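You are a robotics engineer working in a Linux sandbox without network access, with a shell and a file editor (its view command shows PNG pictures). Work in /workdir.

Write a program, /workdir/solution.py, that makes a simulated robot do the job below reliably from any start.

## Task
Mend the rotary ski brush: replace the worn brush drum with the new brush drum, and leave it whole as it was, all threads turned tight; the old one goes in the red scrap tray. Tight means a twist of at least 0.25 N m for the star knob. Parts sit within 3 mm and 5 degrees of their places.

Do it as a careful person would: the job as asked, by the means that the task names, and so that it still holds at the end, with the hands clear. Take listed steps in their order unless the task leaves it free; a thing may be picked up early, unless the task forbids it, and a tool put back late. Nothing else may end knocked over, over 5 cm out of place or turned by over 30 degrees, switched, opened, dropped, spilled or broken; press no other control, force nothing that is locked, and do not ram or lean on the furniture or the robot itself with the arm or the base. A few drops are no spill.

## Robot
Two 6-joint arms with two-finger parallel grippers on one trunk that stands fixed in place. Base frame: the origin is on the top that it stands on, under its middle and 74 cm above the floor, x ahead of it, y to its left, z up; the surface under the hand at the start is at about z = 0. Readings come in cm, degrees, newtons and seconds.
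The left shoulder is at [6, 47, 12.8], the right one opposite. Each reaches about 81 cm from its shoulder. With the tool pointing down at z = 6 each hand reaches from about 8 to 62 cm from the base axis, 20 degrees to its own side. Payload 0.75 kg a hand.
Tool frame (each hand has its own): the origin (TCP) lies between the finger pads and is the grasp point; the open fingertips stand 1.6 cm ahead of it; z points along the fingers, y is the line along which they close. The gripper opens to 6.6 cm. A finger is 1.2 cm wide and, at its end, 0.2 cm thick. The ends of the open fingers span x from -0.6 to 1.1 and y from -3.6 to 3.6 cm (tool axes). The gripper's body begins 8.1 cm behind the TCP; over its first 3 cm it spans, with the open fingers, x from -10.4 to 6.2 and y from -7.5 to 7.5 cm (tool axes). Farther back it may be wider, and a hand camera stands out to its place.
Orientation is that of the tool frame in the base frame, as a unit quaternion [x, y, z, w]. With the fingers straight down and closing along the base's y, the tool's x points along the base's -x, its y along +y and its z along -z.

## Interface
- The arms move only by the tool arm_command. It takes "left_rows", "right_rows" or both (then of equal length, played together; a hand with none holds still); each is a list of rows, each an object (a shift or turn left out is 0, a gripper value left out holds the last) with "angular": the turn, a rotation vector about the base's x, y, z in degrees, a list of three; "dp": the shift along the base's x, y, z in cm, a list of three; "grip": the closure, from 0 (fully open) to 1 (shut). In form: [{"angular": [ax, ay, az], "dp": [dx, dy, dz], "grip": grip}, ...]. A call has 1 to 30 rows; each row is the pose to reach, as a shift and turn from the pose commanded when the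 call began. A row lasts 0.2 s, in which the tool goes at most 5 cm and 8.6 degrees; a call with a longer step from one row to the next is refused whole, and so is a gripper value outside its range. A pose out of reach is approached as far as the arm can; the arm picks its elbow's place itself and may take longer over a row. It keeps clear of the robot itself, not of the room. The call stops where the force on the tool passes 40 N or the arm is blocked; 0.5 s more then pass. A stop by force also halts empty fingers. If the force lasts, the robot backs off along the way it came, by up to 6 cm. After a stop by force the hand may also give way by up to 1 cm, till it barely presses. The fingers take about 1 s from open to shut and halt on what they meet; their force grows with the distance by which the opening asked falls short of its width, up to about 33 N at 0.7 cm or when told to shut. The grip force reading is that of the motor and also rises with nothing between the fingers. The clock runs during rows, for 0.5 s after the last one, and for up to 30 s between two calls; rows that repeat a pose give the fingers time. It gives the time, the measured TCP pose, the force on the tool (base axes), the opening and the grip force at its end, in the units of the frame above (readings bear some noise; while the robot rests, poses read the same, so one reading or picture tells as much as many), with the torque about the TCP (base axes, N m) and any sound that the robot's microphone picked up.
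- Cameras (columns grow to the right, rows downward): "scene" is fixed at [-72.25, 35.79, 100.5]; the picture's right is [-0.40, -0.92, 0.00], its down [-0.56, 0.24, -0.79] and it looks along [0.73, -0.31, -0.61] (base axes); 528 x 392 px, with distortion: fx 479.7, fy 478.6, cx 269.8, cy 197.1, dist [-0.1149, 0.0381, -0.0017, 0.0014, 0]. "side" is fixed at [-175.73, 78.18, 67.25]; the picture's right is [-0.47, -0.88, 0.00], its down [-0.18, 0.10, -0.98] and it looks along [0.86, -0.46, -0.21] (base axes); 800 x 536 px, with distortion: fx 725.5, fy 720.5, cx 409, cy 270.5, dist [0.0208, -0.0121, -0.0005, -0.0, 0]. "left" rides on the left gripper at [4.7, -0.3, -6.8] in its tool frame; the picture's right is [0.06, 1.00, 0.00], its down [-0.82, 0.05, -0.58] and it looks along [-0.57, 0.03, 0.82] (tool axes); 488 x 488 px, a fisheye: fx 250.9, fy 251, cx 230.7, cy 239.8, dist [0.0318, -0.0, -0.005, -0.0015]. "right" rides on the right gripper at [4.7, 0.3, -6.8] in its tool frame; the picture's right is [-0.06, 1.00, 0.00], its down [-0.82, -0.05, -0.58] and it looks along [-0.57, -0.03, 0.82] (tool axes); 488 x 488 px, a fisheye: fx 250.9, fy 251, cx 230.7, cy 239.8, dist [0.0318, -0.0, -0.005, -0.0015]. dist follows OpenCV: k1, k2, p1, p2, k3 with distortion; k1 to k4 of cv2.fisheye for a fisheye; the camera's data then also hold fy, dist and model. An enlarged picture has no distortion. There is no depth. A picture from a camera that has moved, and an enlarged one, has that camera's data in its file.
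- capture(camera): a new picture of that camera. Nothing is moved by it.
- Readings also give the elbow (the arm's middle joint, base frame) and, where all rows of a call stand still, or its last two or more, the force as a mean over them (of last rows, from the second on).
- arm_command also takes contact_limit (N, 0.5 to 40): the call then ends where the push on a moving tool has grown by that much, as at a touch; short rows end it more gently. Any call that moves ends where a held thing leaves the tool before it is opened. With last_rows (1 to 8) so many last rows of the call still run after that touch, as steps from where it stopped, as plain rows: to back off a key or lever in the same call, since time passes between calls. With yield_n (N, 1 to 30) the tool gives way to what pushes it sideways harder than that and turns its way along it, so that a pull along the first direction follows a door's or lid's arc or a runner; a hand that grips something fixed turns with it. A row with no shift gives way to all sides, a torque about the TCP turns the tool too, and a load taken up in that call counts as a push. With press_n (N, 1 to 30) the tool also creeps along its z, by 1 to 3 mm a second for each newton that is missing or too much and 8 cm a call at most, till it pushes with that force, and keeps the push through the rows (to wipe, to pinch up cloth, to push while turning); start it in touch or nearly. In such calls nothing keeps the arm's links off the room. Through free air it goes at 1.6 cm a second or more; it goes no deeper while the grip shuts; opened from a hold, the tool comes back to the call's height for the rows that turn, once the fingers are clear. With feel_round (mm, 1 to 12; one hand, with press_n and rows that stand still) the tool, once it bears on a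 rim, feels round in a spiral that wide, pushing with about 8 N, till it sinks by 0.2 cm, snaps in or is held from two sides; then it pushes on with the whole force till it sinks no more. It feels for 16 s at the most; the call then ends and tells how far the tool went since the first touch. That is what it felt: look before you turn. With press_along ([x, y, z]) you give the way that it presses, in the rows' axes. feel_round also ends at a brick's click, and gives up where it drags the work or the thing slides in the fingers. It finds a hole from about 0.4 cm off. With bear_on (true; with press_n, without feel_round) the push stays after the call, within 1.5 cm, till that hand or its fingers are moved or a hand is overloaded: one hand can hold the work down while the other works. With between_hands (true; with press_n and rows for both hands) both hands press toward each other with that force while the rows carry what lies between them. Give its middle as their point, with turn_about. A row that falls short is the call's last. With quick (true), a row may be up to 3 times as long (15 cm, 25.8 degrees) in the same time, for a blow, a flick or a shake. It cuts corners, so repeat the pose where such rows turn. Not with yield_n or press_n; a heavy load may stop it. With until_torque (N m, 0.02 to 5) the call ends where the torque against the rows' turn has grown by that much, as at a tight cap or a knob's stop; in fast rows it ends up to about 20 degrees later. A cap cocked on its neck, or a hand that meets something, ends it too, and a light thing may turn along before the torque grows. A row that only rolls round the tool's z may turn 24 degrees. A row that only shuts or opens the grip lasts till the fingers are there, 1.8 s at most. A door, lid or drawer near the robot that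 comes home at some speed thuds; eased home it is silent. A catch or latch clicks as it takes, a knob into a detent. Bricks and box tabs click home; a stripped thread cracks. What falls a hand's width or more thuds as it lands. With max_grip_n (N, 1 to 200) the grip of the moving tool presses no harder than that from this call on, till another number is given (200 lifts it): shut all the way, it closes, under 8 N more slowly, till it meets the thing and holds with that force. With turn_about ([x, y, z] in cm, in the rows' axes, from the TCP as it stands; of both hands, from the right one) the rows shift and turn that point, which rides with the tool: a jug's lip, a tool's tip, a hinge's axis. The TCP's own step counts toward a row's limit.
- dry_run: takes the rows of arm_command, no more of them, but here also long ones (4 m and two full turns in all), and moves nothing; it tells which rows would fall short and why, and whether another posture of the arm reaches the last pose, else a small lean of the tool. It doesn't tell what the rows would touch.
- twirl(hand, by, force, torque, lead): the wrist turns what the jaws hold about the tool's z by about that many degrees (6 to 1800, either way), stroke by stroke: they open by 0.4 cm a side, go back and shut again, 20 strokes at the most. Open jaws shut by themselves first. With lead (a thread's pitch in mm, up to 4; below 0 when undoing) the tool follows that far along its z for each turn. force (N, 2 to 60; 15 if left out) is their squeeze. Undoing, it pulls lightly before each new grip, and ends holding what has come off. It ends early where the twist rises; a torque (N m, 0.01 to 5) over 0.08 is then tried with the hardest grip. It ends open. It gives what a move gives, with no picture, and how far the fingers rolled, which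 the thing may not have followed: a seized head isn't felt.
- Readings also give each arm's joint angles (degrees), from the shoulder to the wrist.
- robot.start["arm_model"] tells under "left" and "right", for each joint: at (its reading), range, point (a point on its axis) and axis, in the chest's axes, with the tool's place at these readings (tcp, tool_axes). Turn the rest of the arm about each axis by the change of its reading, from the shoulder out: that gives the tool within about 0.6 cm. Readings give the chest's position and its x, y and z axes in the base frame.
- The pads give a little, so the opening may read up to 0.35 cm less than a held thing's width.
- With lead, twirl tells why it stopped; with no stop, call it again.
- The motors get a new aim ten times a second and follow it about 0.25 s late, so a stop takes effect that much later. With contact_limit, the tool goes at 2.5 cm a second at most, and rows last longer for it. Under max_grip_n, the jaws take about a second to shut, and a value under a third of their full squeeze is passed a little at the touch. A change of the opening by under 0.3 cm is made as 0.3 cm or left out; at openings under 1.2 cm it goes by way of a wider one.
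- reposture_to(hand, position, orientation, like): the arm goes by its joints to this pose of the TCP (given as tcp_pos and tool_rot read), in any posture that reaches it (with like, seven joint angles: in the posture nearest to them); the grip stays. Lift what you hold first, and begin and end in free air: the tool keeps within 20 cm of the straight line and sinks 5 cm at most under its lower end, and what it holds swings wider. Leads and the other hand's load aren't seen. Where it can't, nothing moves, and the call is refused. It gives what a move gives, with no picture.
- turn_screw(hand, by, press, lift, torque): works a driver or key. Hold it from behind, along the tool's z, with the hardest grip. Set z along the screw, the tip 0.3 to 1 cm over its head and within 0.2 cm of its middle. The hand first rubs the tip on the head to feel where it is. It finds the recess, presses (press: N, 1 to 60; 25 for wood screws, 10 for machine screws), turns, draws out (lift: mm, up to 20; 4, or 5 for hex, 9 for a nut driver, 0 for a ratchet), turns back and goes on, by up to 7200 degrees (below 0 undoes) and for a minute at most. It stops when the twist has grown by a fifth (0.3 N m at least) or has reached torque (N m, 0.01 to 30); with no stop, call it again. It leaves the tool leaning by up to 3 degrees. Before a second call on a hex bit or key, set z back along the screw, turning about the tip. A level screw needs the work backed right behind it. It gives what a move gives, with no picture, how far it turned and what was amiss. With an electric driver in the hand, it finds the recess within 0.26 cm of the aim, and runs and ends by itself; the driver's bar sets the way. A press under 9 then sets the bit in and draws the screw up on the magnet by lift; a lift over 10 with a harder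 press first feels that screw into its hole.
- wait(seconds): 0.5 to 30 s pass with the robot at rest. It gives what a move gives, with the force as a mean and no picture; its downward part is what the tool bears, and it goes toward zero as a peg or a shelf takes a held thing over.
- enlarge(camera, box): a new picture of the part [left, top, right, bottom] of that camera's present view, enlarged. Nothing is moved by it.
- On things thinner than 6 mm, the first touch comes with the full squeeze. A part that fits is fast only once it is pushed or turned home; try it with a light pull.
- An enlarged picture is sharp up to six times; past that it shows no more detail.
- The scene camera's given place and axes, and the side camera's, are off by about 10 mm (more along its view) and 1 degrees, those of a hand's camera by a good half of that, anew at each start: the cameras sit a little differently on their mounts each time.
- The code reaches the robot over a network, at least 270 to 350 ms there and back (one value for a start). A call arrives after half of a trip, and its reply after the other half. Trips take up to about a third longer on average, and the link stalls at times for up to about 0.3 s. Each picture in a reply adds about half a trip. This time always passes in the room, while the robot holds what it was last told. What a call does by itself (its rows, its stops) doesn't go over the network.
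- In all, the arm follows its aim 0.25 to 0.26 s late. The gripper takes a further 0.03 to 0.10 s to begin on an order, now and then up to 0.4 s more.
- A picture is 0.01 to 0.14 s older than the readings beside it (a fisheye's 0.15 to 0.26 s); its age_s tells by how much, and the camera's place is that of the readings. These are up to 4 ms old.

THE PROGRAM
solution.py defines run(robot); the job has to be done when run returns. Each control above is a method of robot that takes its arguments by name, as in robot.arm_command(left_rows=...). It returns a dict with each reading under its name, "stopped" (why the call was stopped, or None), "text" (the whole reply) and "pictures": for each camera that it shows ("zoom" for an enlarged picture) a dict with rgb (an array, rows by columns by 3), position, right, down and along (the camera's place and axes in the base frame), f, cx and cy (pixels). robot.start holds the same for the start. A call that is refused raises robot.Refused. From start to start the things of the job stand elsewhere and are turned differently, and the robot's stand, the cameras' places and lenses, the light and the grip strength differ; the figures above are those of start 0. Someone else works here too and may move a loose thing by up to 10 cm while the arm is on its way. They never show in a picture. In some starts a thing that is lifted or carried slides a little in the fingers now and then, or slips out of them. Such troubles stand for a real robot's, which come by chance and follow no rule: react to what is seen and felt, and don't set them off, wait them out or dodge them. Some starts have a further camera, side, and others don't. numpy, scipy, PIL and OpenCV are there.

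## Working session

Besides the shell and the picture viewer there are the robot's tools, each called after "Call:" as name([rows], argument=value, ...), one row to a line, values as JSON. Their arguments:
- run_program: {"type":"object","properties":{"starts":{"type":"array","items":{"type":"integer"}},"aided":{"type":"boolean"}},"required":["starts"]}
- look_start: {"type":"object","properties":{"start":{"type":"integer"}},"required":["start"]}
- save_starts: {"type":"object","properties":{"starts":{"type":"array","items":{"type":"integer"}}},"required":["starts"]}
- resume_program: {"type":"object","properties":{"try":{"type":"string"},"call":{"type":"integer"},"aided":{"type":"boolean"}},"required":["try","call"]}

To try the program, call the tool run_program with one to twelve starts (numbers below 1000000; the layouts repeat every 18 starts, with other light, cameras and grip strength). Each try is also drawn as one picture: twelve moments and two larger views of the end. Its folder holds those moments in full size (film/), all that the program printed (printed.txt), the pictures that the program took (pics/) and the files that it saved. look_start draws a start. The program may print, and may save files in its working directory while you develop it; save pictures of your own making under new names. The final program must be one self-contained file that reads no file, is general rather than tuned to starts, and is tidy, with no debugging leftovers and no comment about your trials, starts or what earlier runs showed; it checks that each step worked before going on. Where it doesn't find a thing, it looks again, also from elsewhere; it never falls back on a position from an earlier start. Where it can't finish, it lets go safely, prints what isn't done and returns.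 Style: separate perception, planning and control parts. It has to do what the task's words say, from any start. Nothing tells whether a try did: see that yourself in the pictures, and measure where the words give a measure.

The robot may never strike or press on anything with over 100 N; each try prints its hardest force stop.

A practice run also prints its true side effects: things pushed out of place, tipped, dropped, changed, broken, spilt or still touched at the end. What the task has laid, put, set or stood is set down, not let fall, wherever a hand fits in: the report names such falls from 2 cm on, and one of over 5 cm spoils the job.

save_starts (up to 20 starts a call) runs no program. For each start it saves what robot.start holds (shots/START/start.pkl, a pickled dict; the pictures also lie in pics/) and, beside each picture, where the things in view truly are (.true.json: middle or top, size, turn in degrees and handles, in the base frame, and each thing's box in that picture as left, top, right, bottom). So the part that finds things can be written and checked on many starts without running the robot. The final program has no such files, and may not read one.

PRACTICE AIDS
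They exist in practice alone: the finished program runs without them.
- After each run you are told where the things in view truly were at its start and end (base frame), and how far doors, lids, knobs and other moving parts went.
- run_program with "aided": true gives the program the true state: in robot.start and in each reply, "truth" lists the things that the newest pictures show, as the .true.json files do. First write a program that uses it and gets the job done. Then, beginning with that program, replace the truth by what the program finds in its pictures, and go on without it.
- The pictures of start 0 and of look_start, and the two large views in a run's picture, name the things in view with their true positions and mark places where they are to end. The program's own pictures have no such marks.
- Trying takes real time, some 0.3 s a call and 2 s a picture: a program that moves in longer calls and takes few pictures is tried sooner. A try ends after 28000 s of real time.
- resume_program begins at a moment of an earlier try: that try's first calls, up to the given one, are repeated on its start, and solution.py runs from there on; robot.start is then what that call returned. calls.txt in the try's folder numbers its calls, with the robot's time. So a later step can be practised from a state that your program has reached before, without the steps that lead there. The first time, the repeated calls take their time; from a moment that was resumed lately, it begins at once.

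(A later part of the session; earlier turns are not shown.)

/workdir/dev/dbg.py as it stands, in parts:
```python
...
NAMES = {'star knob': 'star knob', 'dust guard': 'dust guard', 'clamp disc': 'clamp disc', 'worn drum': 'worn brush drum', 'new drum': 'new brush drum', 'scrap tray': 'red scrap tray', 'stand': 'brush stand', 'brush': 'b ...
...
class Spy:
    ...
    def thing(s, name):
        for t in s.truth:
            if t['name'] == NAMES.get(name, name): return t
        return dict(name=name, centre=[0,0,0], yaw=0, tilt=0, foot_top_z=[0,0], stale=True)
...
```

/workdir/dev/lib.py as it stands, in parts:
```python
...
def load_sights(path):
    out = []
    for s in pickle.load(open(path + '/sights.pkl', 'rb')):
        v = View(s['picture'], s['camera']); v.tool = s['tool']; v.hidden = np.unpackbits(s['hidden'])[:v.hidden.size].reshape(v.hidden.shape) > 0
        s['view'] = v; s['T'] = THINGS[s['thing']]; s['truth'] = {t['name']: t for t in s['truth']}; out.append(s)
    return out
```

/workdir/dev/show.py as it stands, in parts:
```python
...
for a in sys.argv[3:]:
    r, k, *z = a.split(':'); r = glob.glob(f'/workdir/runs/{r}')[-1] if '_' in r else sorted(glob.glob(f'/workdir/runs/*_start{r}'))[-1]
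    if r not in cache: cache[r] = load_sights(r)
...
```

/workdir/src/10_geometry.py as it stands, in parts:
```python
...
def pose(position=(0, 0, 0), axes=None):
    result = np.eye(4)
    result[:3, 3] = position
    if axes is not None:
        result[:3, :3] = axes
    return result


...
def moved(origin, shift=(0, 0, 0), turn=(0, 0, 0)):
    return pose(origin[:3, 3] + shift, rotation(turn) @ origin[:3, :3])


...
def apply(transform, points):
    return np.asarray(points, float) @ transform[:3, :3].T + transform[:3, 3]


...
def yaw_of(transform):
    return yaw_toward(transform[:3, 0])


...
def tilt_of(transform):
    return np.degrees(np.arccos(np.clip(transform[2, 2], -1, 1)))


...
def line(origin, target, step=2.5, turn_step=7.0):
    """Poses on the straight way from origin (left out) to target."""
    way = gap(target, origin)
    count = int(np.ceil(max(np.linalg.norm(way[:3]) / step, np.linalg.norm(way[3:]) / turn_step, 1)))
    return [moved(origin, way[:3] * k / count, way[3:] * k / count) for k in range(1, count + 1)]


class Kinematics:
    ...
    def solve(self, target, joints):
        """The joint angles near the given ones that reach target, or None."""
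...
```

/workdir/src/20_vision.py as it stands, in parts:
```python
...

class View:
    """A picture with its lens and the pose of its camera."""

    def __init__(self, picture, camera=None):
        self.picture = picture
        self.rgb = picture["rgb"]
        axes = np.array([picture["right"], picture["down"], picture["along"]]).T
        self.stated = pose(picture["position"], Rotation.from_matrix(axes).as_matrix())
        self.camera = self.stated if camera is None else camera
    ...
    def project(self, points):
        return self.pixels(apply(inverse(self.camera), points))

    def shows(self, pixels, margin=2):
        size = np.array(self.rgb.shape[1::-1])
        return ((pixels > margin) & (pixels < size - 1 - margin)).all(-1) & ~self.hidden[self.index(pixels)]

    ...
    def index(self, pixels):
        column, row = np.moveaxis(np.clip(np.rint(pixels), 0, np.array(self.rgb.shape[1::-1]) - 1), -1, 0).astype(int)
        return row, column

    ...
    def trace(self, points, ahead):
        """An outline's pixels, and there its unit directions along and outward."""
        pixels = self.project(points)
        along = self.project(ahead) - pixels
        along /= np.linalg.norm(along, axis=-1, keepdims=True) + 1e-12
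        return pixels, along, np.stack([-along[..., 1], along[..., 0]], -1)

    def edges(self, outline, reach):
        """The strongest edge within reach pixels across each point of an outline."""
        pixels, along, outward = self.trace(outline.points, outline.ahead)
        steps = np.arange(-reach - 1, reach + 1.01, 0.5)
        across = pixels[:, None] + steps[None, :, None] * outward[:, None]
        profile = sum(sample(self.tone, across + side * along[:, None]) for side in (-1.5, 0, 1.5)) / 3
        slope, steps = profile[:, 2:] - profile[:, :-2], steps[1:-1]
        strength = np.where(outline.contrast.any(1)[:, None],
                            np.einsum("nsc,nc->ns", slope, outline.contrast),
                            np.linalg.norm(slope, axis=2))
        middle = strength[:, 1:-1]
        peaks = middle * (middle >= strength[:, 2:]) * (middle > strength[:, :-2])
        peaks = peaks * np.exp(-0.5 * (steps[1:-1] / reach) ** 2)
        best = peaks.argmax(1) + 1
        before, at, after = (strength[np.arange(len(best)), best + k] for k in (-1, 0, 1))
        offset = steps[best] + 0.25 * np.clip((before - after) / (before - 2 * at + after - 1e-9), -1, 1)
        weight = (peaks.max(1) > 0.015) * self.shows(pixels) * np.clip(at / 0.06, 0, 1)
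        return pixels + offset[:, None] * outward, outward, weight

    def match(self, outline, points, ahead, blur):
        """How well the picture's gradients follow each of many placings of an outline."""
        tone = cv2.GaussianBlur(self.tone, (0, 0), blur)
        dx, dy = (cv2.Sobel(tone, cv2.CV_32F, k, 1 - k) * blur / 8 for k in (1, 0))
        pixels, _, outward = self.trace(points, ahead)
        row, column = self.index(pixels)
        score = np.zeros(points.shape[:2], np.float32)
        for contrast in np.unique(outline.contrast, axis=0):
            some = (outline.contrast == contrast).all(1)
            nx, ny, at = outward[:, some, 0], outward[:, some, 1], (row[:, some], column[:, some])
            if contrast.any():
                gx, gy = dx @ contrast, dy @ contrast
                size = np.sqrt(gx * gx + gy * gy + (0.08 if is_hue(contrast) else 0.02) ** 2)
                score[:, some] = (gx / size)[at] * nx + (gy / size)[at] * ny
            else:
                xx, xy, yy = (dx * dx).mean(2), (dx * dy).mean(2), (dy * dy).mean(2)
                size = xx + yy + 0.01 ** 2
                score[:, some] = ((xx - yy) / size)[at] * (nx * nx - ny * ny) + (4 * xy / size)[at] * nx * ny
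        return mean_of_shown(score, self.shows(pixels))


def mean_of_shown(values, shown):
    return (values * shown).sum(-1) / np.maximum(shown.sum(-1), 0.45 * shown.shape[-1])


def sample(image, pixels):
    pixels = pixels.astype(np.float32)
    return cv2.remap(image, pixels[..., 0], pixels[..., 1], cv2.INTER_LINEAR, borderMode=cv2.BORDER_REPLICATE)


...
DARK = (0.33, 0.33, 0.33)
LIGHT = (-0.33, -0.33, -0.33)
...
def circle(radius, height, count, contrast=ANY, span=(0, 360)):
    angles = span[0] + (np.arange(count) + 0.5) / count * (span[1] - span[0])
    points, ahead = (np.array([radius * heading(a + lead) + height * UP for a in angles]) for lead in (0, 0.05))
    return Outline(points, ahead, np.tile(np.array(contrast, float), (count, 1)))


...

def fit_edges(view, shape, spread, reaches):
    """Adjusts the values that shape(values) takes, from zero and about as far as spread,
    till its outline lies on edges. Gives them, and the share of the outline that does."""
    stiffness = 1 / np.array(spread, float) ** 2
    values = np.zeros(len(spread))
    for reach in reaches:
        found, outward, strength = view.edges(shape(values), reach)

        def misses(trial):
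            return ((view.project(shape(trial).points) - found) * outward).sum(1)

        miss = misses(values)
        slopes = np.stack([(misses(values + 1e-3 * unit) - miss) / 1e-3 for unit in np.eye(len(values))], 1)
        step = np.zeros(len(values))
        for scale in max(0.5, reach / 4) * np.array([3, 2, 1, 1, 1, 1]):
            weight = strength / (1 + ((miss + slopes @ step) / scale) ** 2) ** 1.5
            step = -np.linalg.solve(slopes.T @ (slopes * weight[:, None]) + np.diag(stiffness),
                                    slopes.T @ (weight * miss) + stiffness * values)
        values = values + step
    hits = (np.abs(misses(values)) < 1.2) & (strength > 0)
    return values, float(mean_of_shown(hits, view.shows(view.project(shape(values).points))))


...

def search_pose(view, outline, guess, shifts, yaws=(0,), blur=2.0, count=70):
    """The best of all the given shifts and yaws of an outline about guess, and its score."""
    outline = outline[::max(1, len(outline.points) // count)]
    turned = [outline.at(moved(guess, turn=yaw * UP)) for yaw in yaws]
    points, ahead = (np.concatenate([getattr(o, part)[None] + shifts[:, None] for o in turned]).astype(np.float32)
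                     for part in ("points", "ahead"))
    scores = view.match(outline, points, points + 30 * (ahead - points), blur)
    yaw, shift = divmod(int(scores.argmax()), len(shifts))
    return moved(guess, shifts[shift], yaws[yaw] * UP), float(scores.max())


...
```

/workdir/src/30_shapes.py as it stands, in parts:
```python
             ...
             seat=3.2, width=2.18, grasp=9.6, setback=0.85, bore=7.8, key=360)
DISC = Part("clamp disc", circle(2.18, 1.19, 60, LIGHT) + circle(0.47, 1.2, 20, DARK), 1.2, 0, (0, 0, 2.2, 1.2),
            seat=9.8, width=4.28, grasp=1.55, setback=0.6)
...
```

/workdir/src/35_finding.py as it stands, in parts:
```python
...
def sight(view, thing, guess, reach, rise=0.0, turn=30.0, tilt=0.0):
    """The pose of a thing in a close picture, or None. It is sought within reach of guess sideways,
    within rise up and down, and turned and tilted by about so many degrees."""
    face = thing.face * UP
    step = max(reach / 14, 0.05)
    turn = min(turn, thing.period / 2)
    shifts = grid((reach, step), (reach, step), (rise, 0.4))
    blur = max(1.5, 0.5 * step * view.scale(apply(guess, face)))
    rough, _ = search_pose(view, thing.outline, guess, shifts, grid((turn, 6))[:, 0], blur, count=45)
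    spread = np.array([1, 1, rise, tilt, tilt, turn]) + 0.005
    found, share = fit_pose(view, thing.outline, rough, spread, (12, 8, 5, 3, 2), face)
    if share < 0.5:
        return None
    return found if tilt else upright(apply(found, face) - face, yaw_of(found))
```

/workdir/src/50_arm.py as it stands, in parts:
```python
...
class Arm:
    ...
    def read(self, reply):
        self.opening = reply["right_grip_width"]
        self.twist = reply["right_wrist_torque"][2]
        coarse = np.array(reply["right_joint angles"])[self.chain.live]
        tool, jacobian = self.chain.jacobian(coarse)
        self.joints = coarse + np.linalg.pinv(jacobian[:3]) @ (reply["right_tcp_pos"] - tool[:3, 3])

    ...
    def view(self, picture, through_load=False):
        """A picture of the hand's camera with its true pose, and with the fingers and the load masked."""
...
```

View /workdir/tmp/m.png

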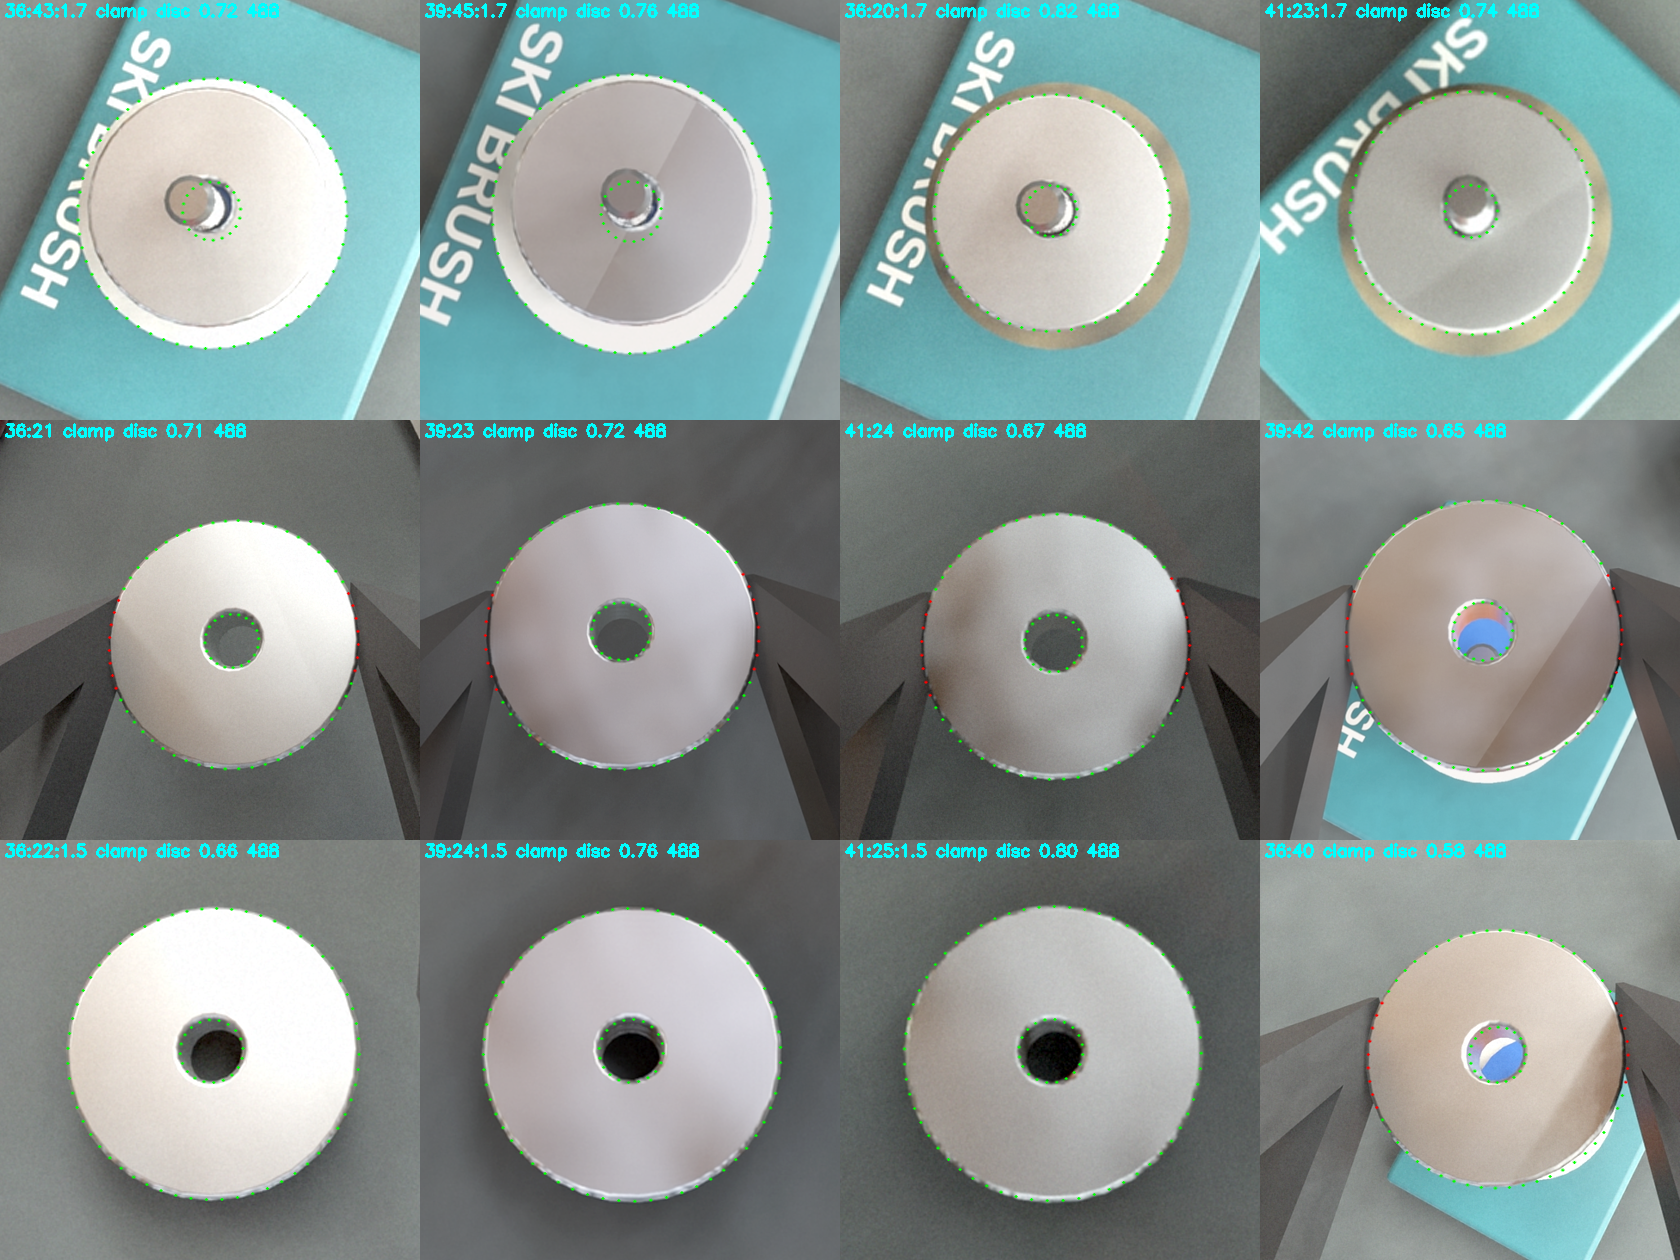

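```bash
cd /workdir; cp -r src old/src_0930; python3 - <<'EOF'
import re
p='src/20_vision.py'; s=open(p).read()
a=s.index('    def edges(self, outline, reach):'); b=s.index('    def match(self')
s=s[:a]+'''    def edges(self, outline, reach):
        """The few strongest edges within reach pixels across each point of an outline: their offsets and merits."""
        pixels, along, outward = self.trace(outline.points, outline.ahead)
        steps = np.arange(-reach - 1, reach + 1.01, 0.5)
        across = pixels[:, None] + steps[None, :, None] * outward[:, None]
        profile = sum(sample(self.tone, across + side * along[:, None]) for side in (-2.4, -0.8, 0.8, 2.4)) / 4
        slope = profile[:, 2:] - profile[:, :-2]
        strength = np.linalg.norm(slope, axis=2)
        before, at, after = strength[:, :-2], strength[:, 1:-1], strength[:, 2:]
        offsets = steps[2:-2] + 0.25 * np.clip((before - after) / (before - 2 * at + after - 1e-9), -1, 1)
        expected = np.einsum("nsc,nc->ns", slope[:, 1:-1], outline.contrast) > 0.015
        merits = (at >= after) * (at > before) * at ** 2 / (at ** 2 + EDGE_STRENGTH ** 2)
        merits *= np.where(expected | ~outline.contrast.any(1)[:, None], 1, 0.6) * self.shows(pixels)[:, None]
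        best = np.argsort(-merits, axis=1)[:, :4]
        return np.take_along_axis(offsets, best, 1), np.take_along_axis(merits, best, 1)

'''+s[b:]
a=s.index('def fit_edges('); b=s.index('def search_pose(')
s=s[:a]+'''def best_step(offsets, merits, slopes, stiffness, values, reach):
    """The change of some values that lays most points on an edge, when the points move by slopes.
    An outline has several edges near it, so this is tried from many starts."""
    doubt = np.linalg.inv(slopes.T @ slopes / len(slopes) * len(values) / (0.4 * reach) ** 2 + stiffness)
    steps = np.random.default_rng(0).multivariate_normal(0 * values, doubt, 20 * reach)
    steps[0] = 0
    for scale in np.geomspace(max(reach / 4, 1), 0.8, 7):
        support = merits / (1 + ((offsets - (steps @ slopes.T)[..., None]) / scale) ** 2) ** 2
        nearest = support.argmax(2)[..., None]
        weight, aim = (np.take_along_axis(a, nearest, 2) for a in (support, offsets[None]))
        steps = np.linalg.solve(slopes.T @ (weight * slopes) + stiffness,
                                slopes.T @ (weight * aim) - (stiffness @ values)[:, None])[..., 0]
    return steps[np.argmax(weight.sum((1, 2)) - 0.5 * ((values + steps) ** 2 @ stiffness).sum(1))]


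def fit_pose(view, outline, guess, spread, reaches, pivot=(0, 0, 0)):
    """The pose at which an outline lies on edges, and the share of it that does.
    It is sought about as far from guess as spread (shifts, then turns about pivot)."""
    centre = guess @ pose(pivot)
    stiffness = np.diag(1 / np.array(spread, float) ** 2)

    def placed(values):
        return moved(centre, values[:3], values[3:]) @ pose(-np.array(pivot))

    values = np.zeros(6)
    for reach in reaches:
        laid = outline.at(placed(values))
        pixels, _, outward = view.trace(laid.points, laid.ahead)
        shifts = [view.project(apply(placed(values + 1e-3 * unit), outline.points)) - pixels for unit in np.eye(6)]
        slopes = (np.array(shifts) * outward).sum(2).T / 1e-3
        values = values + best_step(*view.edges(laid, reach), slopes, stiffness, values, reach)
    laid = outline.at(placed(values))
    offsets, merits = view.edges(laid, 3)
    hits = (merits * (np.abs(offsets) < 1.3)).max(1)
    return placed(values), float(mean_of_shown(hits, view.shows(view.project(laid.points))))


'''+s[b:]
s=s.replace('class View:','EDGE_STRENGTH = 0.03            # the change of log colour per pixel at which an edge counts half\n\n\nclass View:',1)
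open(p,'w').write(s)
p='src/30_shapes.py'; s=open(p).read()
s=s.replace('circle(2.18, 1.19, 60, LIGHT) + circle(0.47, 1.2, 20, DARK)','circle(2.2, 1.13, 60) + circle(0.52, 1.2, 20)')
open(p,'w').write(s)
EOF
cat > dev/t8.py <<'EOF'
# re-run recorded sights with the present code: t8.py thingsubstring run ...
exec(open('/workdir/dev/lib.py').read())
pf = fit_pose; last = {}
def fit_pose(*a, **k): last['f'] = pf(*a, **k); return last['f']
for r in sys.argv[2:]:
    for i, s in enumerate(load_sights(glob.glob(f'/workdir/runs/{r}')[0])):
        if not any(w in s['thing'] for w in sys.argv[1].split(',')): continue
        k = dict(s['k'])
        if s['thing'] == 'clamp disc' and k['reach'] < 0.7: k['rise'] = 0.6
        t0 = time.time(); sight(s['view'], s['T'], s['guess'], **k); T, q = last['f']; t = s['truth'].get(NAMES[s['thing']], {})
        print(r[-2:], i, s['thing'], f"q{s['q']:.2f}>{q:.2f}", s['found'][:3,3], '>', T[:3,3], f"y{yaw_of(s['found']):.1f}>{yaw_of(T):.1f} t{tilt_of(s['found']):.1f}>{tilt_of(T):.1f} | t{t.get('tilt')} f{t.get('foot_top_z',[0])[0]} {time.time()-t0:.1f}s")
EOF
python3 dev/t8.py stand,brush 027_start39 027_start41 | head -70
```

```text
39 0 brush q0.92>0.95 [  4.65 -15.48  -0.64] > [  4.64 -15.51  -0.62] y-44.0>-44.0 t2.9>2.9 | t0 f0.0 0.4s
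39 1 brush q0.86>0.88 [  4.49 -15.89  -0.56] > [  4.51 -15.93  -0.55] y-43.8>-43.7 t3.2>3.2 | t0 f0.0 0.3s
39 2 brush q0.71>0.77 [  4.24 -16.05  -0.6 ] > [  4.48 -15.85  -0.65] y-43.4>-43.3 t1.6>2.7 | t0 f0.0 0.3s
39 3 brush q0.72>0.79 [  4.   -16.17  -0.85] > [  4.25 -15.98  -0.89] y-44.0>-43.8 t1.9>3.1 | t0 f0.0 0.3s
39 4 brush q0.78>0.91 [  4.11 -15.58  -0.78] > [  4.14 -15.58  -0.75] y-43.5>-43.5 t2.7>2.9 | t0 f0.0 0.3s
39 5 brush q0.86>0.93 [  4.35 -15.72  -0.68] > [  4.36 -15.73  -0.66] y-43.6>-43.6 t2.9>3.0 | t0 f0.0 0.3s
39 6 stand q1.00>0.94 [  2.79 -16.09   0.14] > [  2.77 -16.11   0.14] y-44.4>-44.4 t0.0>0.0 | t0 f0.0 0.1s
39 15 stand q0.82>0.85 [  2.79 -16.09   0.14] > [  2.79 -16.12   0.14] y-44.6>-44.5 t0.0>0.0 | t0 f0.0 0.1s
39 20 stand q0.75>0.92 [  2.57 -16.31   0.14] > [  2.78 -16.13   0.14] y-44.5>-44.5 t0.0>0.0 | t0 f0.0 0.1s
39 25 stand q0.75>0.92 [  2.56 -16.31   0.14] > [  2.77 -16.12   0.14] y-44.6>-44.5 t0.0>0.0 | t0 f0.0 0.1s
39 35 stand q0.94>0.95 [  2.92 -16.02   0.14] > [  2.83 -16.06   0.14] y-44.2>-44.5 t0.0>0.0 | t0 f0.0 0.1s
39 37 stand q0.82>0.93 [  2.81 -16.08   0.14] > [  2.81 -16.1    0.14] y-44.5>-44.5 t0.0>0.0 | t0 f0.0 0.1s
39 41 stand q0.66>0.70 [  3.02 -16.13   0.14] > [  2.97 -16.16   0.14] y-44.3>-44.2 t0.0>0.0 | t0 f0.0 0.1s
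39 43 stand q0.75>0.92 [  2.6  -16.31   0.14] > [  2.8  -16.13   0.14] y-44.5>-44.5 t0.0>0.0 | t0 f0.0 0.1s
39 46 stand q0.75>0.92 [  2.58 -16.31   0.14] > [  2.79 -16.13   0.14] y-44.5>-44.5 t0.0>0.0 | t0 f0.0 0.1s
39 49 stand q0.84>0.93 [  2.78 -16.08   0.14] > [  2.78 -16.12   0.13] y-44.4>-44.5 t0.0>0.0 | t0 f0.0 0.1s
39 51 stand q0.70>0.93 [  2.56 -16.32   0.13] > [  2.79 -16.14   0.13] y-44.5>-44.5 t0.0>0.0 | t0 f0.0 0.1s
39 53 stand q0.75>0.92 [  2.58 -16.32   0.13] > [  2.78 -16.13   0.14] y-44.5>-44.5 t0.0>0.0 | t0 f0.0 0.1s
39 55 stand q0.75>0.92 [  2.58 -16.33   0.13] > [  2.79 -16.14   0.13] y-44.5>-44.4 t0.0>0.0 | t0 f0.0 0.1s
41 0 brush q0.71>0.36 [  8.73 -15.84   0.91] > [  9.03 -15.55   0.83] y-49.7>-49.8 t3.1>2.8 | t0 f0.0 0.4s
41 1 brush q0.55>0.60 [  9.66 -15.73   1.48] > [  9.25 -15.49   1.23] y-49.7>-49.8 t1.2>3.6 | t0 f0.0 0.3s
41 2 brush q0.86>0.87 [  9.23 -15.69   0.92] > [  9.18 -15.74   0.93] y-50.7>-50.6 t4.0>4.2 | t0 f0.0 0.3s
41 3 brush q0.77>0.77 [  9.06 -15.21   0.96] > [  9.29 -14.98   0.9 ] y-50.6>-50.5 t4.1>3.2 | t0 f0.0 0.3s
41 4 brush q0.77>0.84 [  9.65 -15.92   0.96] > [  9.64 -15.93   0.96] y-50.3>-50.2 t2.8>2.9 | t0 f0.0 0.3s
41 5 brush q0.86>0.86 [  9.57 -15.9    0.62] > [  9.55 -15.92   0.62] y-50.3>-50.2 t1.8>1.9 | t0 f0.0 0.3s
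41 6 brush q0.86>0.86 [  9.43 -15.77   0.79] > [  9.39 -15.8    0.79] y-50.7>-50.7 t2.8>3.0 | t0 f0.0 0.3s
41 7 stand q0.87>0.88 [ 10.45 -16.97   0.16] > [ 10.43 -16.99   0.16] y-47.0>-47.0 t0.0>0.0 | t0 f0.0 0.1s
41 16 stand q0.75>0.82 [ 10.63 -17.03   0.17] > [ 10.61 -17.04   0.16] y-47.2>-47.2 t0.0>0.0 | t0 f0.0 0.1s
41 21 stand q0.75>0.86 [ 10.41 -17.21   0.17] > [ 10.61 -17.04   0.17] y-47.4>-47.2 t0.0>0.0 | t0 f0.0 0.1s
41 26 stand q0.75>0.86 [ 10.41 -17.19   0.17] > [ 10.61 -17.01   0.17] y-47.4>-47.2 t0.0>0.0 | t0 f0.0 0.1s
41 29 stand q0.76>0.86 [ 10.43 -17.22   0.17] > [ 10.62 -17.04   0.17] y-47.3>-47.2 t0.0>0.0 | t0 f0.0 0.1s
41 31 stand q0.75>0.80 [ 10.41 -17.21   0.17] > [ 10.61 -17.02   0.17] y-47.4>-47.3 t0.0>0.0 | t0 f0.0 0.1s
41 42 stand q0.95>0.92 [ 10.57 -16.22   0.17] > [ 10.52 -16.25   0.17] y-47.3>-47.3 t0.0>0.0 | t0 f0.0 0.1s
41 45 stand q0.75>0.78 [ 10.44 -17.22   0.17] > [ 10.42 -17.23   0.17] y-47.3>-47.3 t0.0>0.0 | t0 f0.0 0.1s
41 48 stand q0.96>0.90 [ 10.57 -16.23   0.17] > [ 10.52 -16.27   0.17] y-47.3>-47.4 t0.0>0.0 | t0 f0.0 0.1s
41 51 stand q0.75>0.86 [ 10.41 -17.23   0.17] > [ 10.61 -17.04   0.17] y-47.3>-47.2 t0.0>0.0 | t0 f0.0 0.1s
41 54 stand q0.93>0.87 [ 10.54 -16.23   0.17] > [ 10.49 -16.27   0.17] y-47.3>-47.4 t0.0>0.0 | t0 f0.0 0.1s
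41 56 stand q0.75>0.83 [ 10.43 -17.2    0.17] > [ 10.62 -17.02   0.17] y-47.3>-47.2 t0.0>0.0 | t0 f0.0 0.2s
41 60 stand q0.75>0.72 [ 10.6  -16.28   0.17] > [ 10.54 -16.31   0.17] y-47.2>-47.3 t0.0>0.0 | t0 f0.0 0.2s
41 62 stand q0.76>0.79 [ 10.43 -17.22   0.17] > [ 10.42 -17.22   0.17] y-47.3>-47.3 t0.0>0.0 | t0 f0.0 0.2s
41 65 stand q0.75>0.85 [ 10.41 -17.22   0.17] > [ 10.6  -17.04   0.17] y-47.3>-47.2 t0.0>0.0 | t0 f0.0 0.2s
41 68 stand q0.75>0.82 [ 10.44 -17.23   0.17] > [ 10.63 -17.04   0.17] y-47.3>-47.2 t0.0>0.0 | t0 f0.0 0.2s
41 71 stand q0.75>0.88 [ 10.44 -17.22   0.17] > [ 10.63 -17.03   0.17] y-47.3>-47.3 t0.0>0.0 | t0 f0.0 0.2s
41 73 stand q0.75>0.80 [ 10.44 -17.24   0.17] > [ 10.63 -17.06   0.17] y-47.3>-47.2 t0.0>0.0 | t0 f0.0 0.2s
41 75 stand q0.75>0.82 [ 10.44 -17.23   0.17] > [ 10.64 -17.04   0.17] y-47.3>-47.2 t0.0>0.0 | t0 f0.0 0.2s
```

```bash
cd /workdir; python3 - <<'EOF'
p='src/20_vision.py'; s=open(p).read()
s=s.replace("best = np.argsort(-merits, axis=1)[:, :4]","best = np.argsort(-merits, axis=1)[:, :3 + reach // 6]")
s=s.replace("doubt, 20 * reach)","doubt, 12 * reach)")
open(p,'w').write(s)
p='src/35_finding.py'; s=open(p).read()
s=s.replace("""    spread = np.array([1, 1, rise, tilt, tilt, turn]) + 0.005
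    found, share = fit_pose(view, thing.outline, rough, spread, (12, 8, 5, 3, 2), face)""","""    spread = np.array([1, 1, max(rise, 0.15), tilt, tilt, turn]) + 0.005
    found, share = fit_pose(view, thing.outline, rough, spread, (24, 18, 12, 8, 4)[0 if tilt else 2:], face)""")
open(p,'w').write(s)
EOF
sed -i "s/        t0 = time.time(); sight/        if s['thing'] == 'brush': k['reach'] = 5\n        t0 = time.time(); sight/" dev/t8.py
python3 dev/t8.py stand,brush 027_start41 027_start36 | head -50
```

```text
41 0 brush q0.71>0.82 [  8.73 -15.84   0.91] > [  8.71 -15.85   0.93] y-49.7>-49.9 t3.1>3.2 | t0 f0.0 0.5s
41 1 brush q0.55>0.82 [  9.66 -15.73   1.48] > [  9.02 -15.24   1.14] y-49.7>-50.1 t1.2>5.1 | t0 f0.0 0.4s
41 2 brush q0.86>0.87 [  9.23 -15.69   0.92] > [  9.18 -15.74   0.93] y-50.7>-50.6 t4.0>4.2 | t0 f0.0 0.4s
41 3 brush q0.77>0.77 [  9.06 -15.21   0.96] > [  9.29 -14.98   0.89] y-50.6>-50.5 t4.1>3.2 | t0 f0.0 0.4s
41 4 brush q0.77>0.84 [  9.65 -15.92   0.96] > [  9.64 -15.93   0.96] y-50.3>-50.3 t2.8>2.9 | t0 f0.0 0.4s
41 5 brush q0.86>0.86 [  9.57 -15.9    0.62] > [  9.55 -15.92   0.62] y-50.3>-50.2 t1.8>1.9 | t0 f0.0 0.5s
41 6 brush q0.86>0.86 [  9.43 -15.77   0.79] > [  9.39 -15.8    0.79] y-50.7>-50.7 t2.8>3.0 | t0 f0.0 0.4s
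41 7 stand q0.87>0.88 [ 10.45 -16.97   0.16] > [ 10.43 -16.98   0.18] y-47.0>-47.0 t0.0>0.0 | t0 f0.0 0.1s
41 16 stand q0.75>0.82 [ 10.63 -17.03   0.17] > [ 10.62 -17.04   0.18] y-47.2>-47.2 t0.0>0.0 | t0 f0.0 0.1s
41 21 stand q0.75>0.85 [ 10.41 -17.21   0.17] > [ 10.61 -17.03   0.19] y-47.4>-47.2 t0.0>0.0 | t0 f0.0 0.1s
41 26 stand q0.75>0.87 [ 10.41 -17.19   0.17] > [ 10.61 -17.01   0.17] y-47.4>-47.2 t0.0>0.0 | t0 f0.0 0.1s
41 29 stand q0.76>0.86 [ 10.43 -17.22   0.17] > [ 10.62 -17.04   0.17] y-47.3>-47.2 t0.0>0.0 | t0 f0.0 0.1s
41 31 stand q0.75>0.80 [ 10.41 -17.21   0.17] > [ 10.61 -17.02   0.18] y-47.4>-47.2 t0.0>0.0 | t0 f0.0 0.1s
41 42 stand q0.95>0.92 [ 10.57 -16.22   0.17] > [ 10.58 -16.33   0.28] y-47.3>-47.3 t0.0>0.0 | t0 f0.0 0.1s
41 45 stand q0.75>0.78 [ 10.44 -17.22   0.17] > [ 10.42 -17.23   0.17] y-47.3>-47.3 t0.0>0.0 | t0 f0.0 0.1s
41 48 stand q0.96>0.92 [ 10.57 -16.23   0.17] > [ 10.58 -16.35   0.28] y-47.3>-47.3 t0.0>0.0 | t0 f0.0 0.1s
41 51 stand q0.75>0.83 [ 10.41 -17.23   0.17] > [ 10.61 -17.04   0.18] y-47.3>-47.2 t0.0>0.0 | t0 f0.0 0.1s
41 54 stand q0.93>0.91 [ 10.54 -16.23   0.17] > [ 10.55 -16.34   0.28] y-47.3>-47.3 t0.0>0.0 | t0 f0.0 0.1s
41 56 stand q0.75>0.83 [ 10.43 -17.2    0.17] > [ 10.62 -17.02   0.17] y-47.3>-47.2 t0.0>0.0 | t0 f0.0 0.1s
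41 60 stand q0.75>0.72 [ 10.6  -16.28   0.17] > [ 10.59 -16.37   0.25] y-47.2>-47.3 t0.0>0.0 | t0 f0.0 0.1s
41 62 stand q0.76>0.80 [ 10.43 -17.22   0.17] > [ 10.42 -17.22   0.2 ] y-47.3>-47.3 t0.0>0.0 | t0 f0.0 0.1s
41 65 stand q0.75>0.85 [ 10.41 -17.22   0.17] > [ 10.6  -17.04   0.18] y-47.3>-47.2 t0.0>0.0 | t0 f0.0 0.1s
41 68 stand q0.75>0.82 [ 10.44 -17.23   0.17] > [ 10.63 -17.04   0.15] y-47.3>-47.2 t0.0>0.0 | t0 f0.0 0.1s
41 71 stand q0.75>0.87 [ 10.44 -17.22   0.17] > [ 10.63 -17.03   0.14] y-47.3>-47.2 t0.0>0.0 | t0 f0.0 0.1s
41 73 stand q0.75>0.78 [ 10.44 -17.24   0.17] > [ 10.63 -17.06   0.18] y-47.3>-47.2 t0.0>0.0 | t0 f0.0 0.1s
41 75 stand q0.75>0.82 [ 10.44 -17.23   0.17] > [ 10.64 -17.04   0.16] y-47.3>-47.2 t0.0>0.0 | t0 f0.0 0.1s
36 0 brush q0.84>0.87 [  2.09 -15.88   0.96] > [  2.05 -15.92   0.96] y-45.7>-45.7 t3.7>3.8 | t0 f0.0 0.4s
36 1 brush q0.91>0.92 [  2.67 -15.3    1.06] > [  2.66 -15.32   1.05] y-46.3>-46.3 t3.6>3.6 | t0 f0.0 0.4s
36 2 brush q0.78>0.83 [  2.2  -15.65   0.92] > [  2.24 -15.64   0.92] y-46.0>-45.9 t3.7>3.6 | t0 f0.0 0.3s
36 3 brush q0.83>0.84 [  2.32 -15.65   0.97] > [  2.34 -15.65   0.97] y-45.9>-46.0 t3.8>3.6 | t0 f0.0 0.4s
36 4 stand q1.00>0.98 [  4.05 -16.54   0.01] > [  4.04 -16.56   0.08] y-45.9>-45.9 t0.0>0.0 | t0 f0.0 0.1s
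36 13 stand q0.91>0.88 [  4.08 -16.58   0.01] > [  4.08 -16.6    0.  ] y-45.8>-45.8 t0.0>0.0 | t0 f0.0 0.1s
36 18 stand q0.97>0.97 [  4.08 -16.59   0.01] > [  4.08 -16.6    0.01] y-45.8>-45.8 t0.0>0.0 | t0 f0.0 0.1s
36 23 stand q1.00>0.98 [  4.05 -16.61   0.01] > [  4.04 -16.63  -0.03] y-45.7>-45.7 t0.0>0.0 | t0 f0.0 0.1s
36 33 stand q0.71>0.91 [  4.02 -16.63   0.01] > [  4.07 -16.62   0.07] y-46.0>-45.9 t0.0>0.0 | t0 f0.0 0.1s
36 35 stand q0.99>0.97 [  4.06 -16.6    0.01] > [  4.06 -16.61   0.01] y-45.8>-45.8 t0.0>0.0 | t0 f0.0 0.1s
36 39 stand q0.61>0.71 [  4.03 -16.55   0.01] > [  4.09 -16.62   0.13] y-46.4>-45.7 t0.0>0.0 | t0 f0.0 0.1s
36 41 stand q0.94>0.98 [  4.05 -16.59   0.01] > [  4.05 -16.6    0.01] y-45.8>-45.8 t0.0>0.0 | t0 f0.0 0.1s
36 44 stand q0.94>0.98 [  4.05 -16.6    0.01] > [  4.05 -16.61   0.01] y-45.7>-45.8 t0.0>0.0 | t0 f0.0 0.1s
36 47 stand q0.94>0.97 [  4.07 -16.57   0.01] > [  4.07 -16.58  -0.02] y-45.7>-45.8 t0.0>0.0 | t0 f0.0 0.1s
36 50 stand q0.97>0.98 [  4.08 -16.58   0.01] > [  4.08 -16.6    0.01] y-45.8>-45.8 t0.0>0.0 | t0 f0.0 0.1s
36 52 stand q0.94>0.97 [  4.06 -16.57   0.01] > [  4.06 -16.59   0.  ] y-45.8>-45.8 t0.0>0.0 | t0 f0.0 0.1s
36 54 stand q0.96>0.97 [  4.08 -16.58   0.01] > [  4.08 -16.59  -0.01] y-45.7>-45.7 t0.0>0.0 | t0 f0.0 0.1s
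```

```bash
cd /workdir; cat > dev/t9.py <<'EOF'
# profile strips of an outline: t9.py run idx ...
exec(open('/workdir/dev/lib.py').read())
ims = []
for a in sys.argv[1:]:
    r, i = a.split(':'); s = load_sights(sorted(glob.glob(f'/workdir/runs/*_start{r}'))[-1])[int(i)]; v = s['view']
    k = dict(s['k'])
    if s['thing'] == 'brush': k['reach'] = 5
    T = sight(v, s['T'], s['guess'], **k); o = s['T'].outline.at(T)
    px, al, out = v.trace(o.points, o.ahead); st = np.arange(-14, 14.1, 0.5)
    im = sample(v.rgb, px[:, None] + st[None, :, None] * out[:, None]); off, mer = v.edges(o, 12)
    im = cv2.resize(im[:, :, ::-1], None, fx=5, fy=7, interpolation=cv2.INTER_NEAREST).copy()
    cv2.line(im, (142, 0), (142, 2000), (0, 0, 255), 1)
    for n in range(len(off)):
        for oo, m in zip(off[n], mer[n]):
            if m > 0.1: cv2.circle(im, (int(142 + oo * 10), n * 7 + 3), 2, (0, int(255 * m), 0), -1)
    ims.append(np.pad(im, ((0, 1100 - len(im)), (0, 6), (0, 0))))
cv2.imwrite('/workdir/tmp/m.png', np.hstack(ims))
EOF
python3 dev/t9.py 41:45 41:51 41:1 41:3 41:5
```

```text
(no output)
```

View /workdir/tmp/m.png

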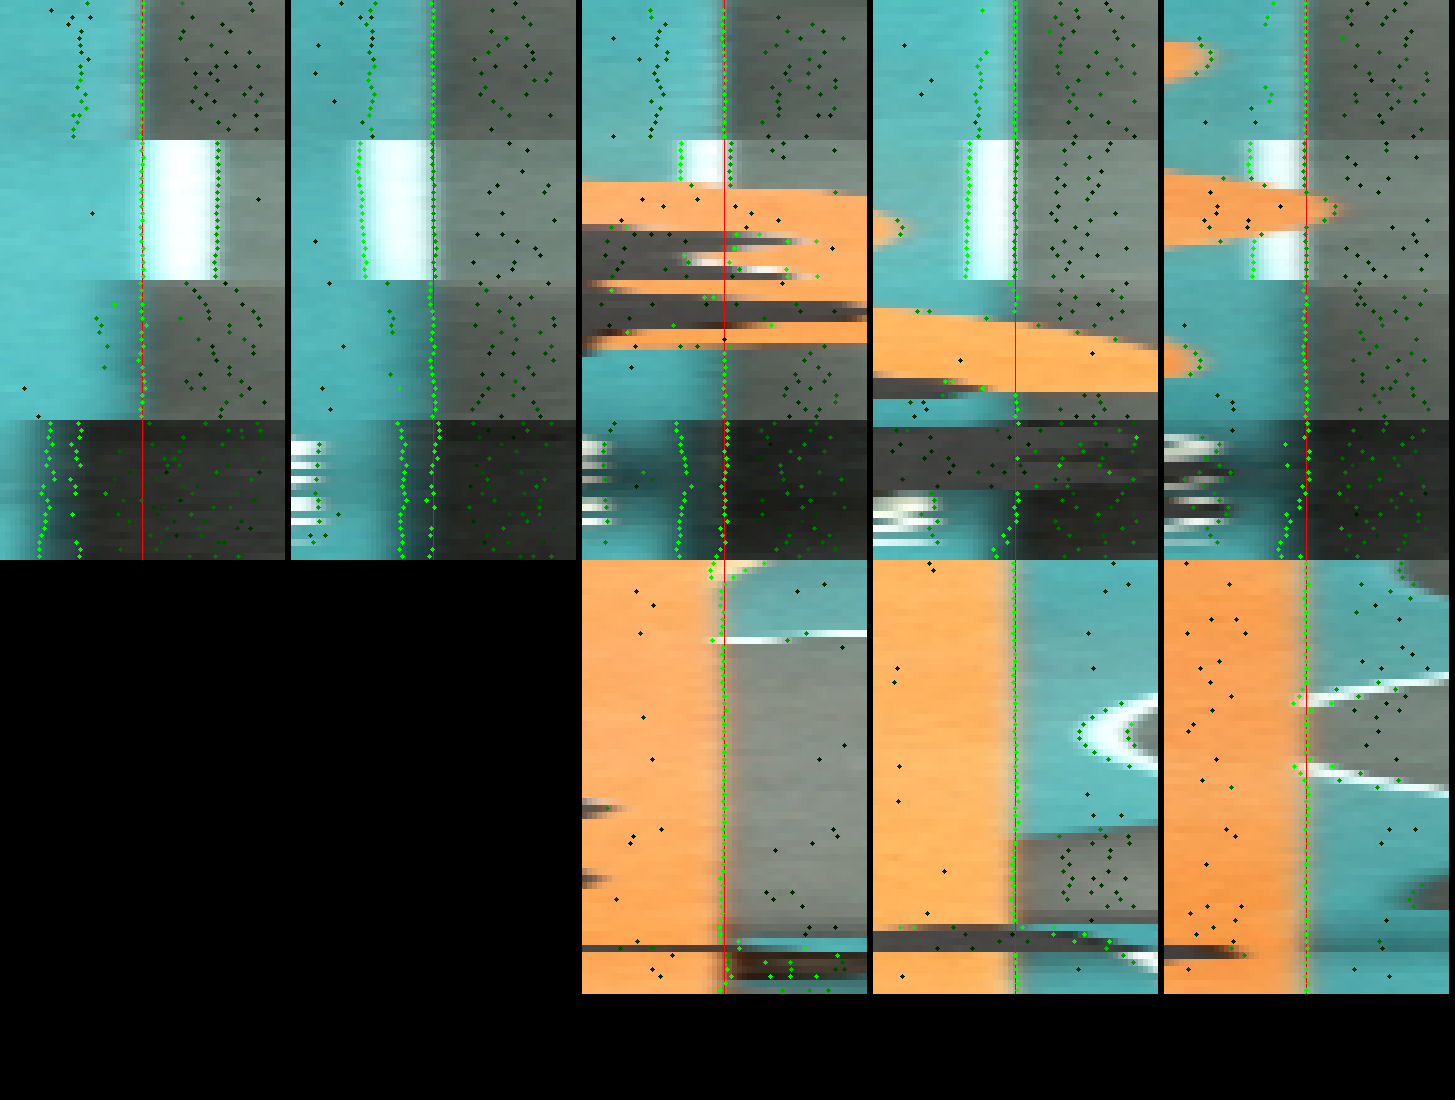

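```bash
cd /workdir; python3 - <<'EOF'
p='src/20_vision.py'; s=open(p).read()
s=s.replace('''        steps = np.arange(-reach - 1, reach + 1.01, 0.5)''','''        steps = np.arange(-max(reach, 10) - 1, max(reach, 10) + 1.01, 0.5)''')
s=s.replace('''        merits = (at >= after) * (at > before) * at ** 2 / (at ** 2 + EDGE_STRENGTH ** 2)
        merits *= np.where(expected | ~outline.contrast.any(1)[:, None], 1, 0.6) * self.shows(pixels)[:, None]''','''        faint = FAINT_EDGE + 2 * np.percentile(strength, 30, axis=1, keepdims=True)
        merits = (at >= after) * (at > before) * (np.abs(offsets) < reach) * at ** 3 / (at ** 3 + faint ** 3)
        merits *= np.where(expected | ~outline.contrast.any(1)[:, None], 1, 0.7) * self.shows(pixels)[:, None]''')
s=s.replace("EDGE_STRENGTH = 0.03            # the change of log colour per pixel at which an edge counts half","FAINT_EDGE = 0.015              # change of log colour per pixel, over the grain, at which an edge counts half")
s=s.replace("/ len(slopes) * len(values) / (0.4 * reach) ** 2 + stiffness)","/ len(slopes) / (0.25 * reach) ** 2 + stiffness)")
open(p,'w').write(s)
EOF
python3 dev/t8.py stand,brush 027_start41  | head -50
```

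```text
41 0 brush q0.71>0.84 [  8.73 -15.84   0.91] > [  8.71 -15.85   0.93] y-49.7>-49.9 t3.1>3.2 | t0 f0.0 0.5s
41 1 brush q0.55>0.81 [  9.66 -15.73   1.48] > [  9.02 -15.24   1.14] y-49.7>-50.1 t1.2>5.1 | t0 f0.0 0.4s
41 2 brush q0.86>0.87 [  9.23 -15.69   0.92] > [  9.18 -15.74   0.93] y-50.7>-50.6 t4.0>4.2 | t0 f0.0 0.4s
41 3 brush q0.77>0.79 [  9.06 -15.21   0.96] > [  9.29 -14.98   0.9 ] y-50.6>-50.5 t4.1>3.2 | t0 f0.0 0.4s
41 4 brush q0.77>0.86 [  9.65 -15.92   0.96] > [  9.64 -15.93   0.97] y-50.3>-50.2 t2.8>2.9 | t0 f0.0 0.4s
41 5 brush q0.86>0.86 [  9.57 -15.9    0.62] > [  9.56 -15.92   0.62] y-50.3>-50.2 t1.8>1.9 | t0 f0.0 0.4s
41 6 brush q0.86>0.86 [  9.43 -15.77   0.79] > [  9.4  -15.8    0.79] y-50.7>-50.7 t2.8>2.9 | t0 f0.0 0.4s
41 7 stand q0.87>0.90 [ 10.45 -16.97   0.16] > [ 10.43 -16.98   0.18] y-47.0>-47.0 t0.0>0.0 | t0 f0.0 0.1s
41 16 stand q0.75>0.83 [ 10.63 -17.03   0.17] > [ 10.61 -17.04   0.18] y-47.2>-47.2 t0.0>0.0 | t0 f0.0 0.1s
41 21 stand q0.75>0.88 [ 10.41 -17.21   0.17] > [ 10.61 -17.03   0.19] y-47.4>-47.2 t0.0>0.0 | t0 f0.0 0.1s
41 26 stand q0.75>0.88 [ 10.41 -17.19   0.17] > [ 10.61 -17.01   0.17] y-47.4>-47.2 t0.0>0.0 | t0 f0.0 0.1s
41 29 stand q0.76>0.88 [ 10.43 -17.22   0.17] > [ 10.62 -17.04   0.17] y-47.3>-47.2 t0.0>0.0 | t0 f0.0 0.1s
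41 31 stand q0.75>0.83 [ 10.41 -17.21   0.17] > [ 10.61 -17.02   0.18] y-47.4>-47.3 t0.0>0.0 | t0 f0.0 0.1s
41 42 stand q0.95>0.92 [ 10.57 -16.22   0.17] > [ 10.58 -16.33   0.28] y-47.3>-47.3 t0.0>0.0 | t0 f0.0 0.1s
41 45 stand q0.75>0.83 [ 10.44 -17.22   0.17] > [ 10.64 -17.03   0.18] y-47.3>-47.3 t0.0>0.0 | t0 f0.0 0.1s
41 48 stand q0.96>0.94 [ 10.57 -16.23   0.17] > [ 10.58 -16.35   0.29] y-47.3>-47.3 t0.0>0.0 | t0 f0.0 0.1s
41 51 stand q0.75>0.85 [ 10.41 -17.23   0.17] > [ 10.61 -17.04   0.18] y-47.3>-47.2 t0.0>0.0 | t0 f0.0 0.1s
41 54 stand q0.93>0.93 [ 10.54 -16.23   0.17] > [ 10.54 -16.34   0.28] y-47.3>-47.3 t0.0>0.0 | t0 f0.0 0.1s
41 56 stand q0.75>0.85 [ 10.43 -17.2    0.17] > [ 10.62 -17.02   0.17] y-47.3>-47.2 t0.0>0.0 | t0 f0.0 0.1s
41 60 stand q0.75>0.71 [ 10.6  -16.28   0.17] > [ 10.59 -16.37   0.25] y-47.2>-47.3 t0.0>0.0 | t0 f0.0 0.1s
41 62 stand q0.76>0.79 [ 10.43 -17.22   0.17] > [ 10.62 -17.03   0.2 ] y-47.3>-47.2 t0.0>0.0 | t0 f0.0 0.1s
41 65 stand q0.75>0.88 [ 10.41 -17.22   0.17] > [ 10.6  -17.04   0.18] y-47.3>-47.2 t0.0>0.0 | t0 f0.0 0.1s
41 68 stand q0.75>0.85 [ 10.44 -17.23   0.17] > [ 10.63 -17.04   0.15] y-47.3>-47.2 t0.0>0.0 | t0 f0.0 0.1s
41 71 stand q0.75>0.89 [ 10.44 -17.22   0.17] > [ 10.63 -17.03   0.15] y-47.3>-47.2 t0.0>0.0 | t0 f0.0 0.1s
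41 73 stand q0.75>0.82 [ 10.44 -17.24   0.17] > [ 10.63 -17.06   0.18] y-47.3>-47.2 t0.0>0.0 | t0 f0.0 0.1s
41 75 stand q0.75>0.83 [ 10.44 -17.23   0.17] > [ 10.64 -17.04   0.16] y-47.3>-47.2 t0.0>0.0 | t0 f0.0 0.1s
```

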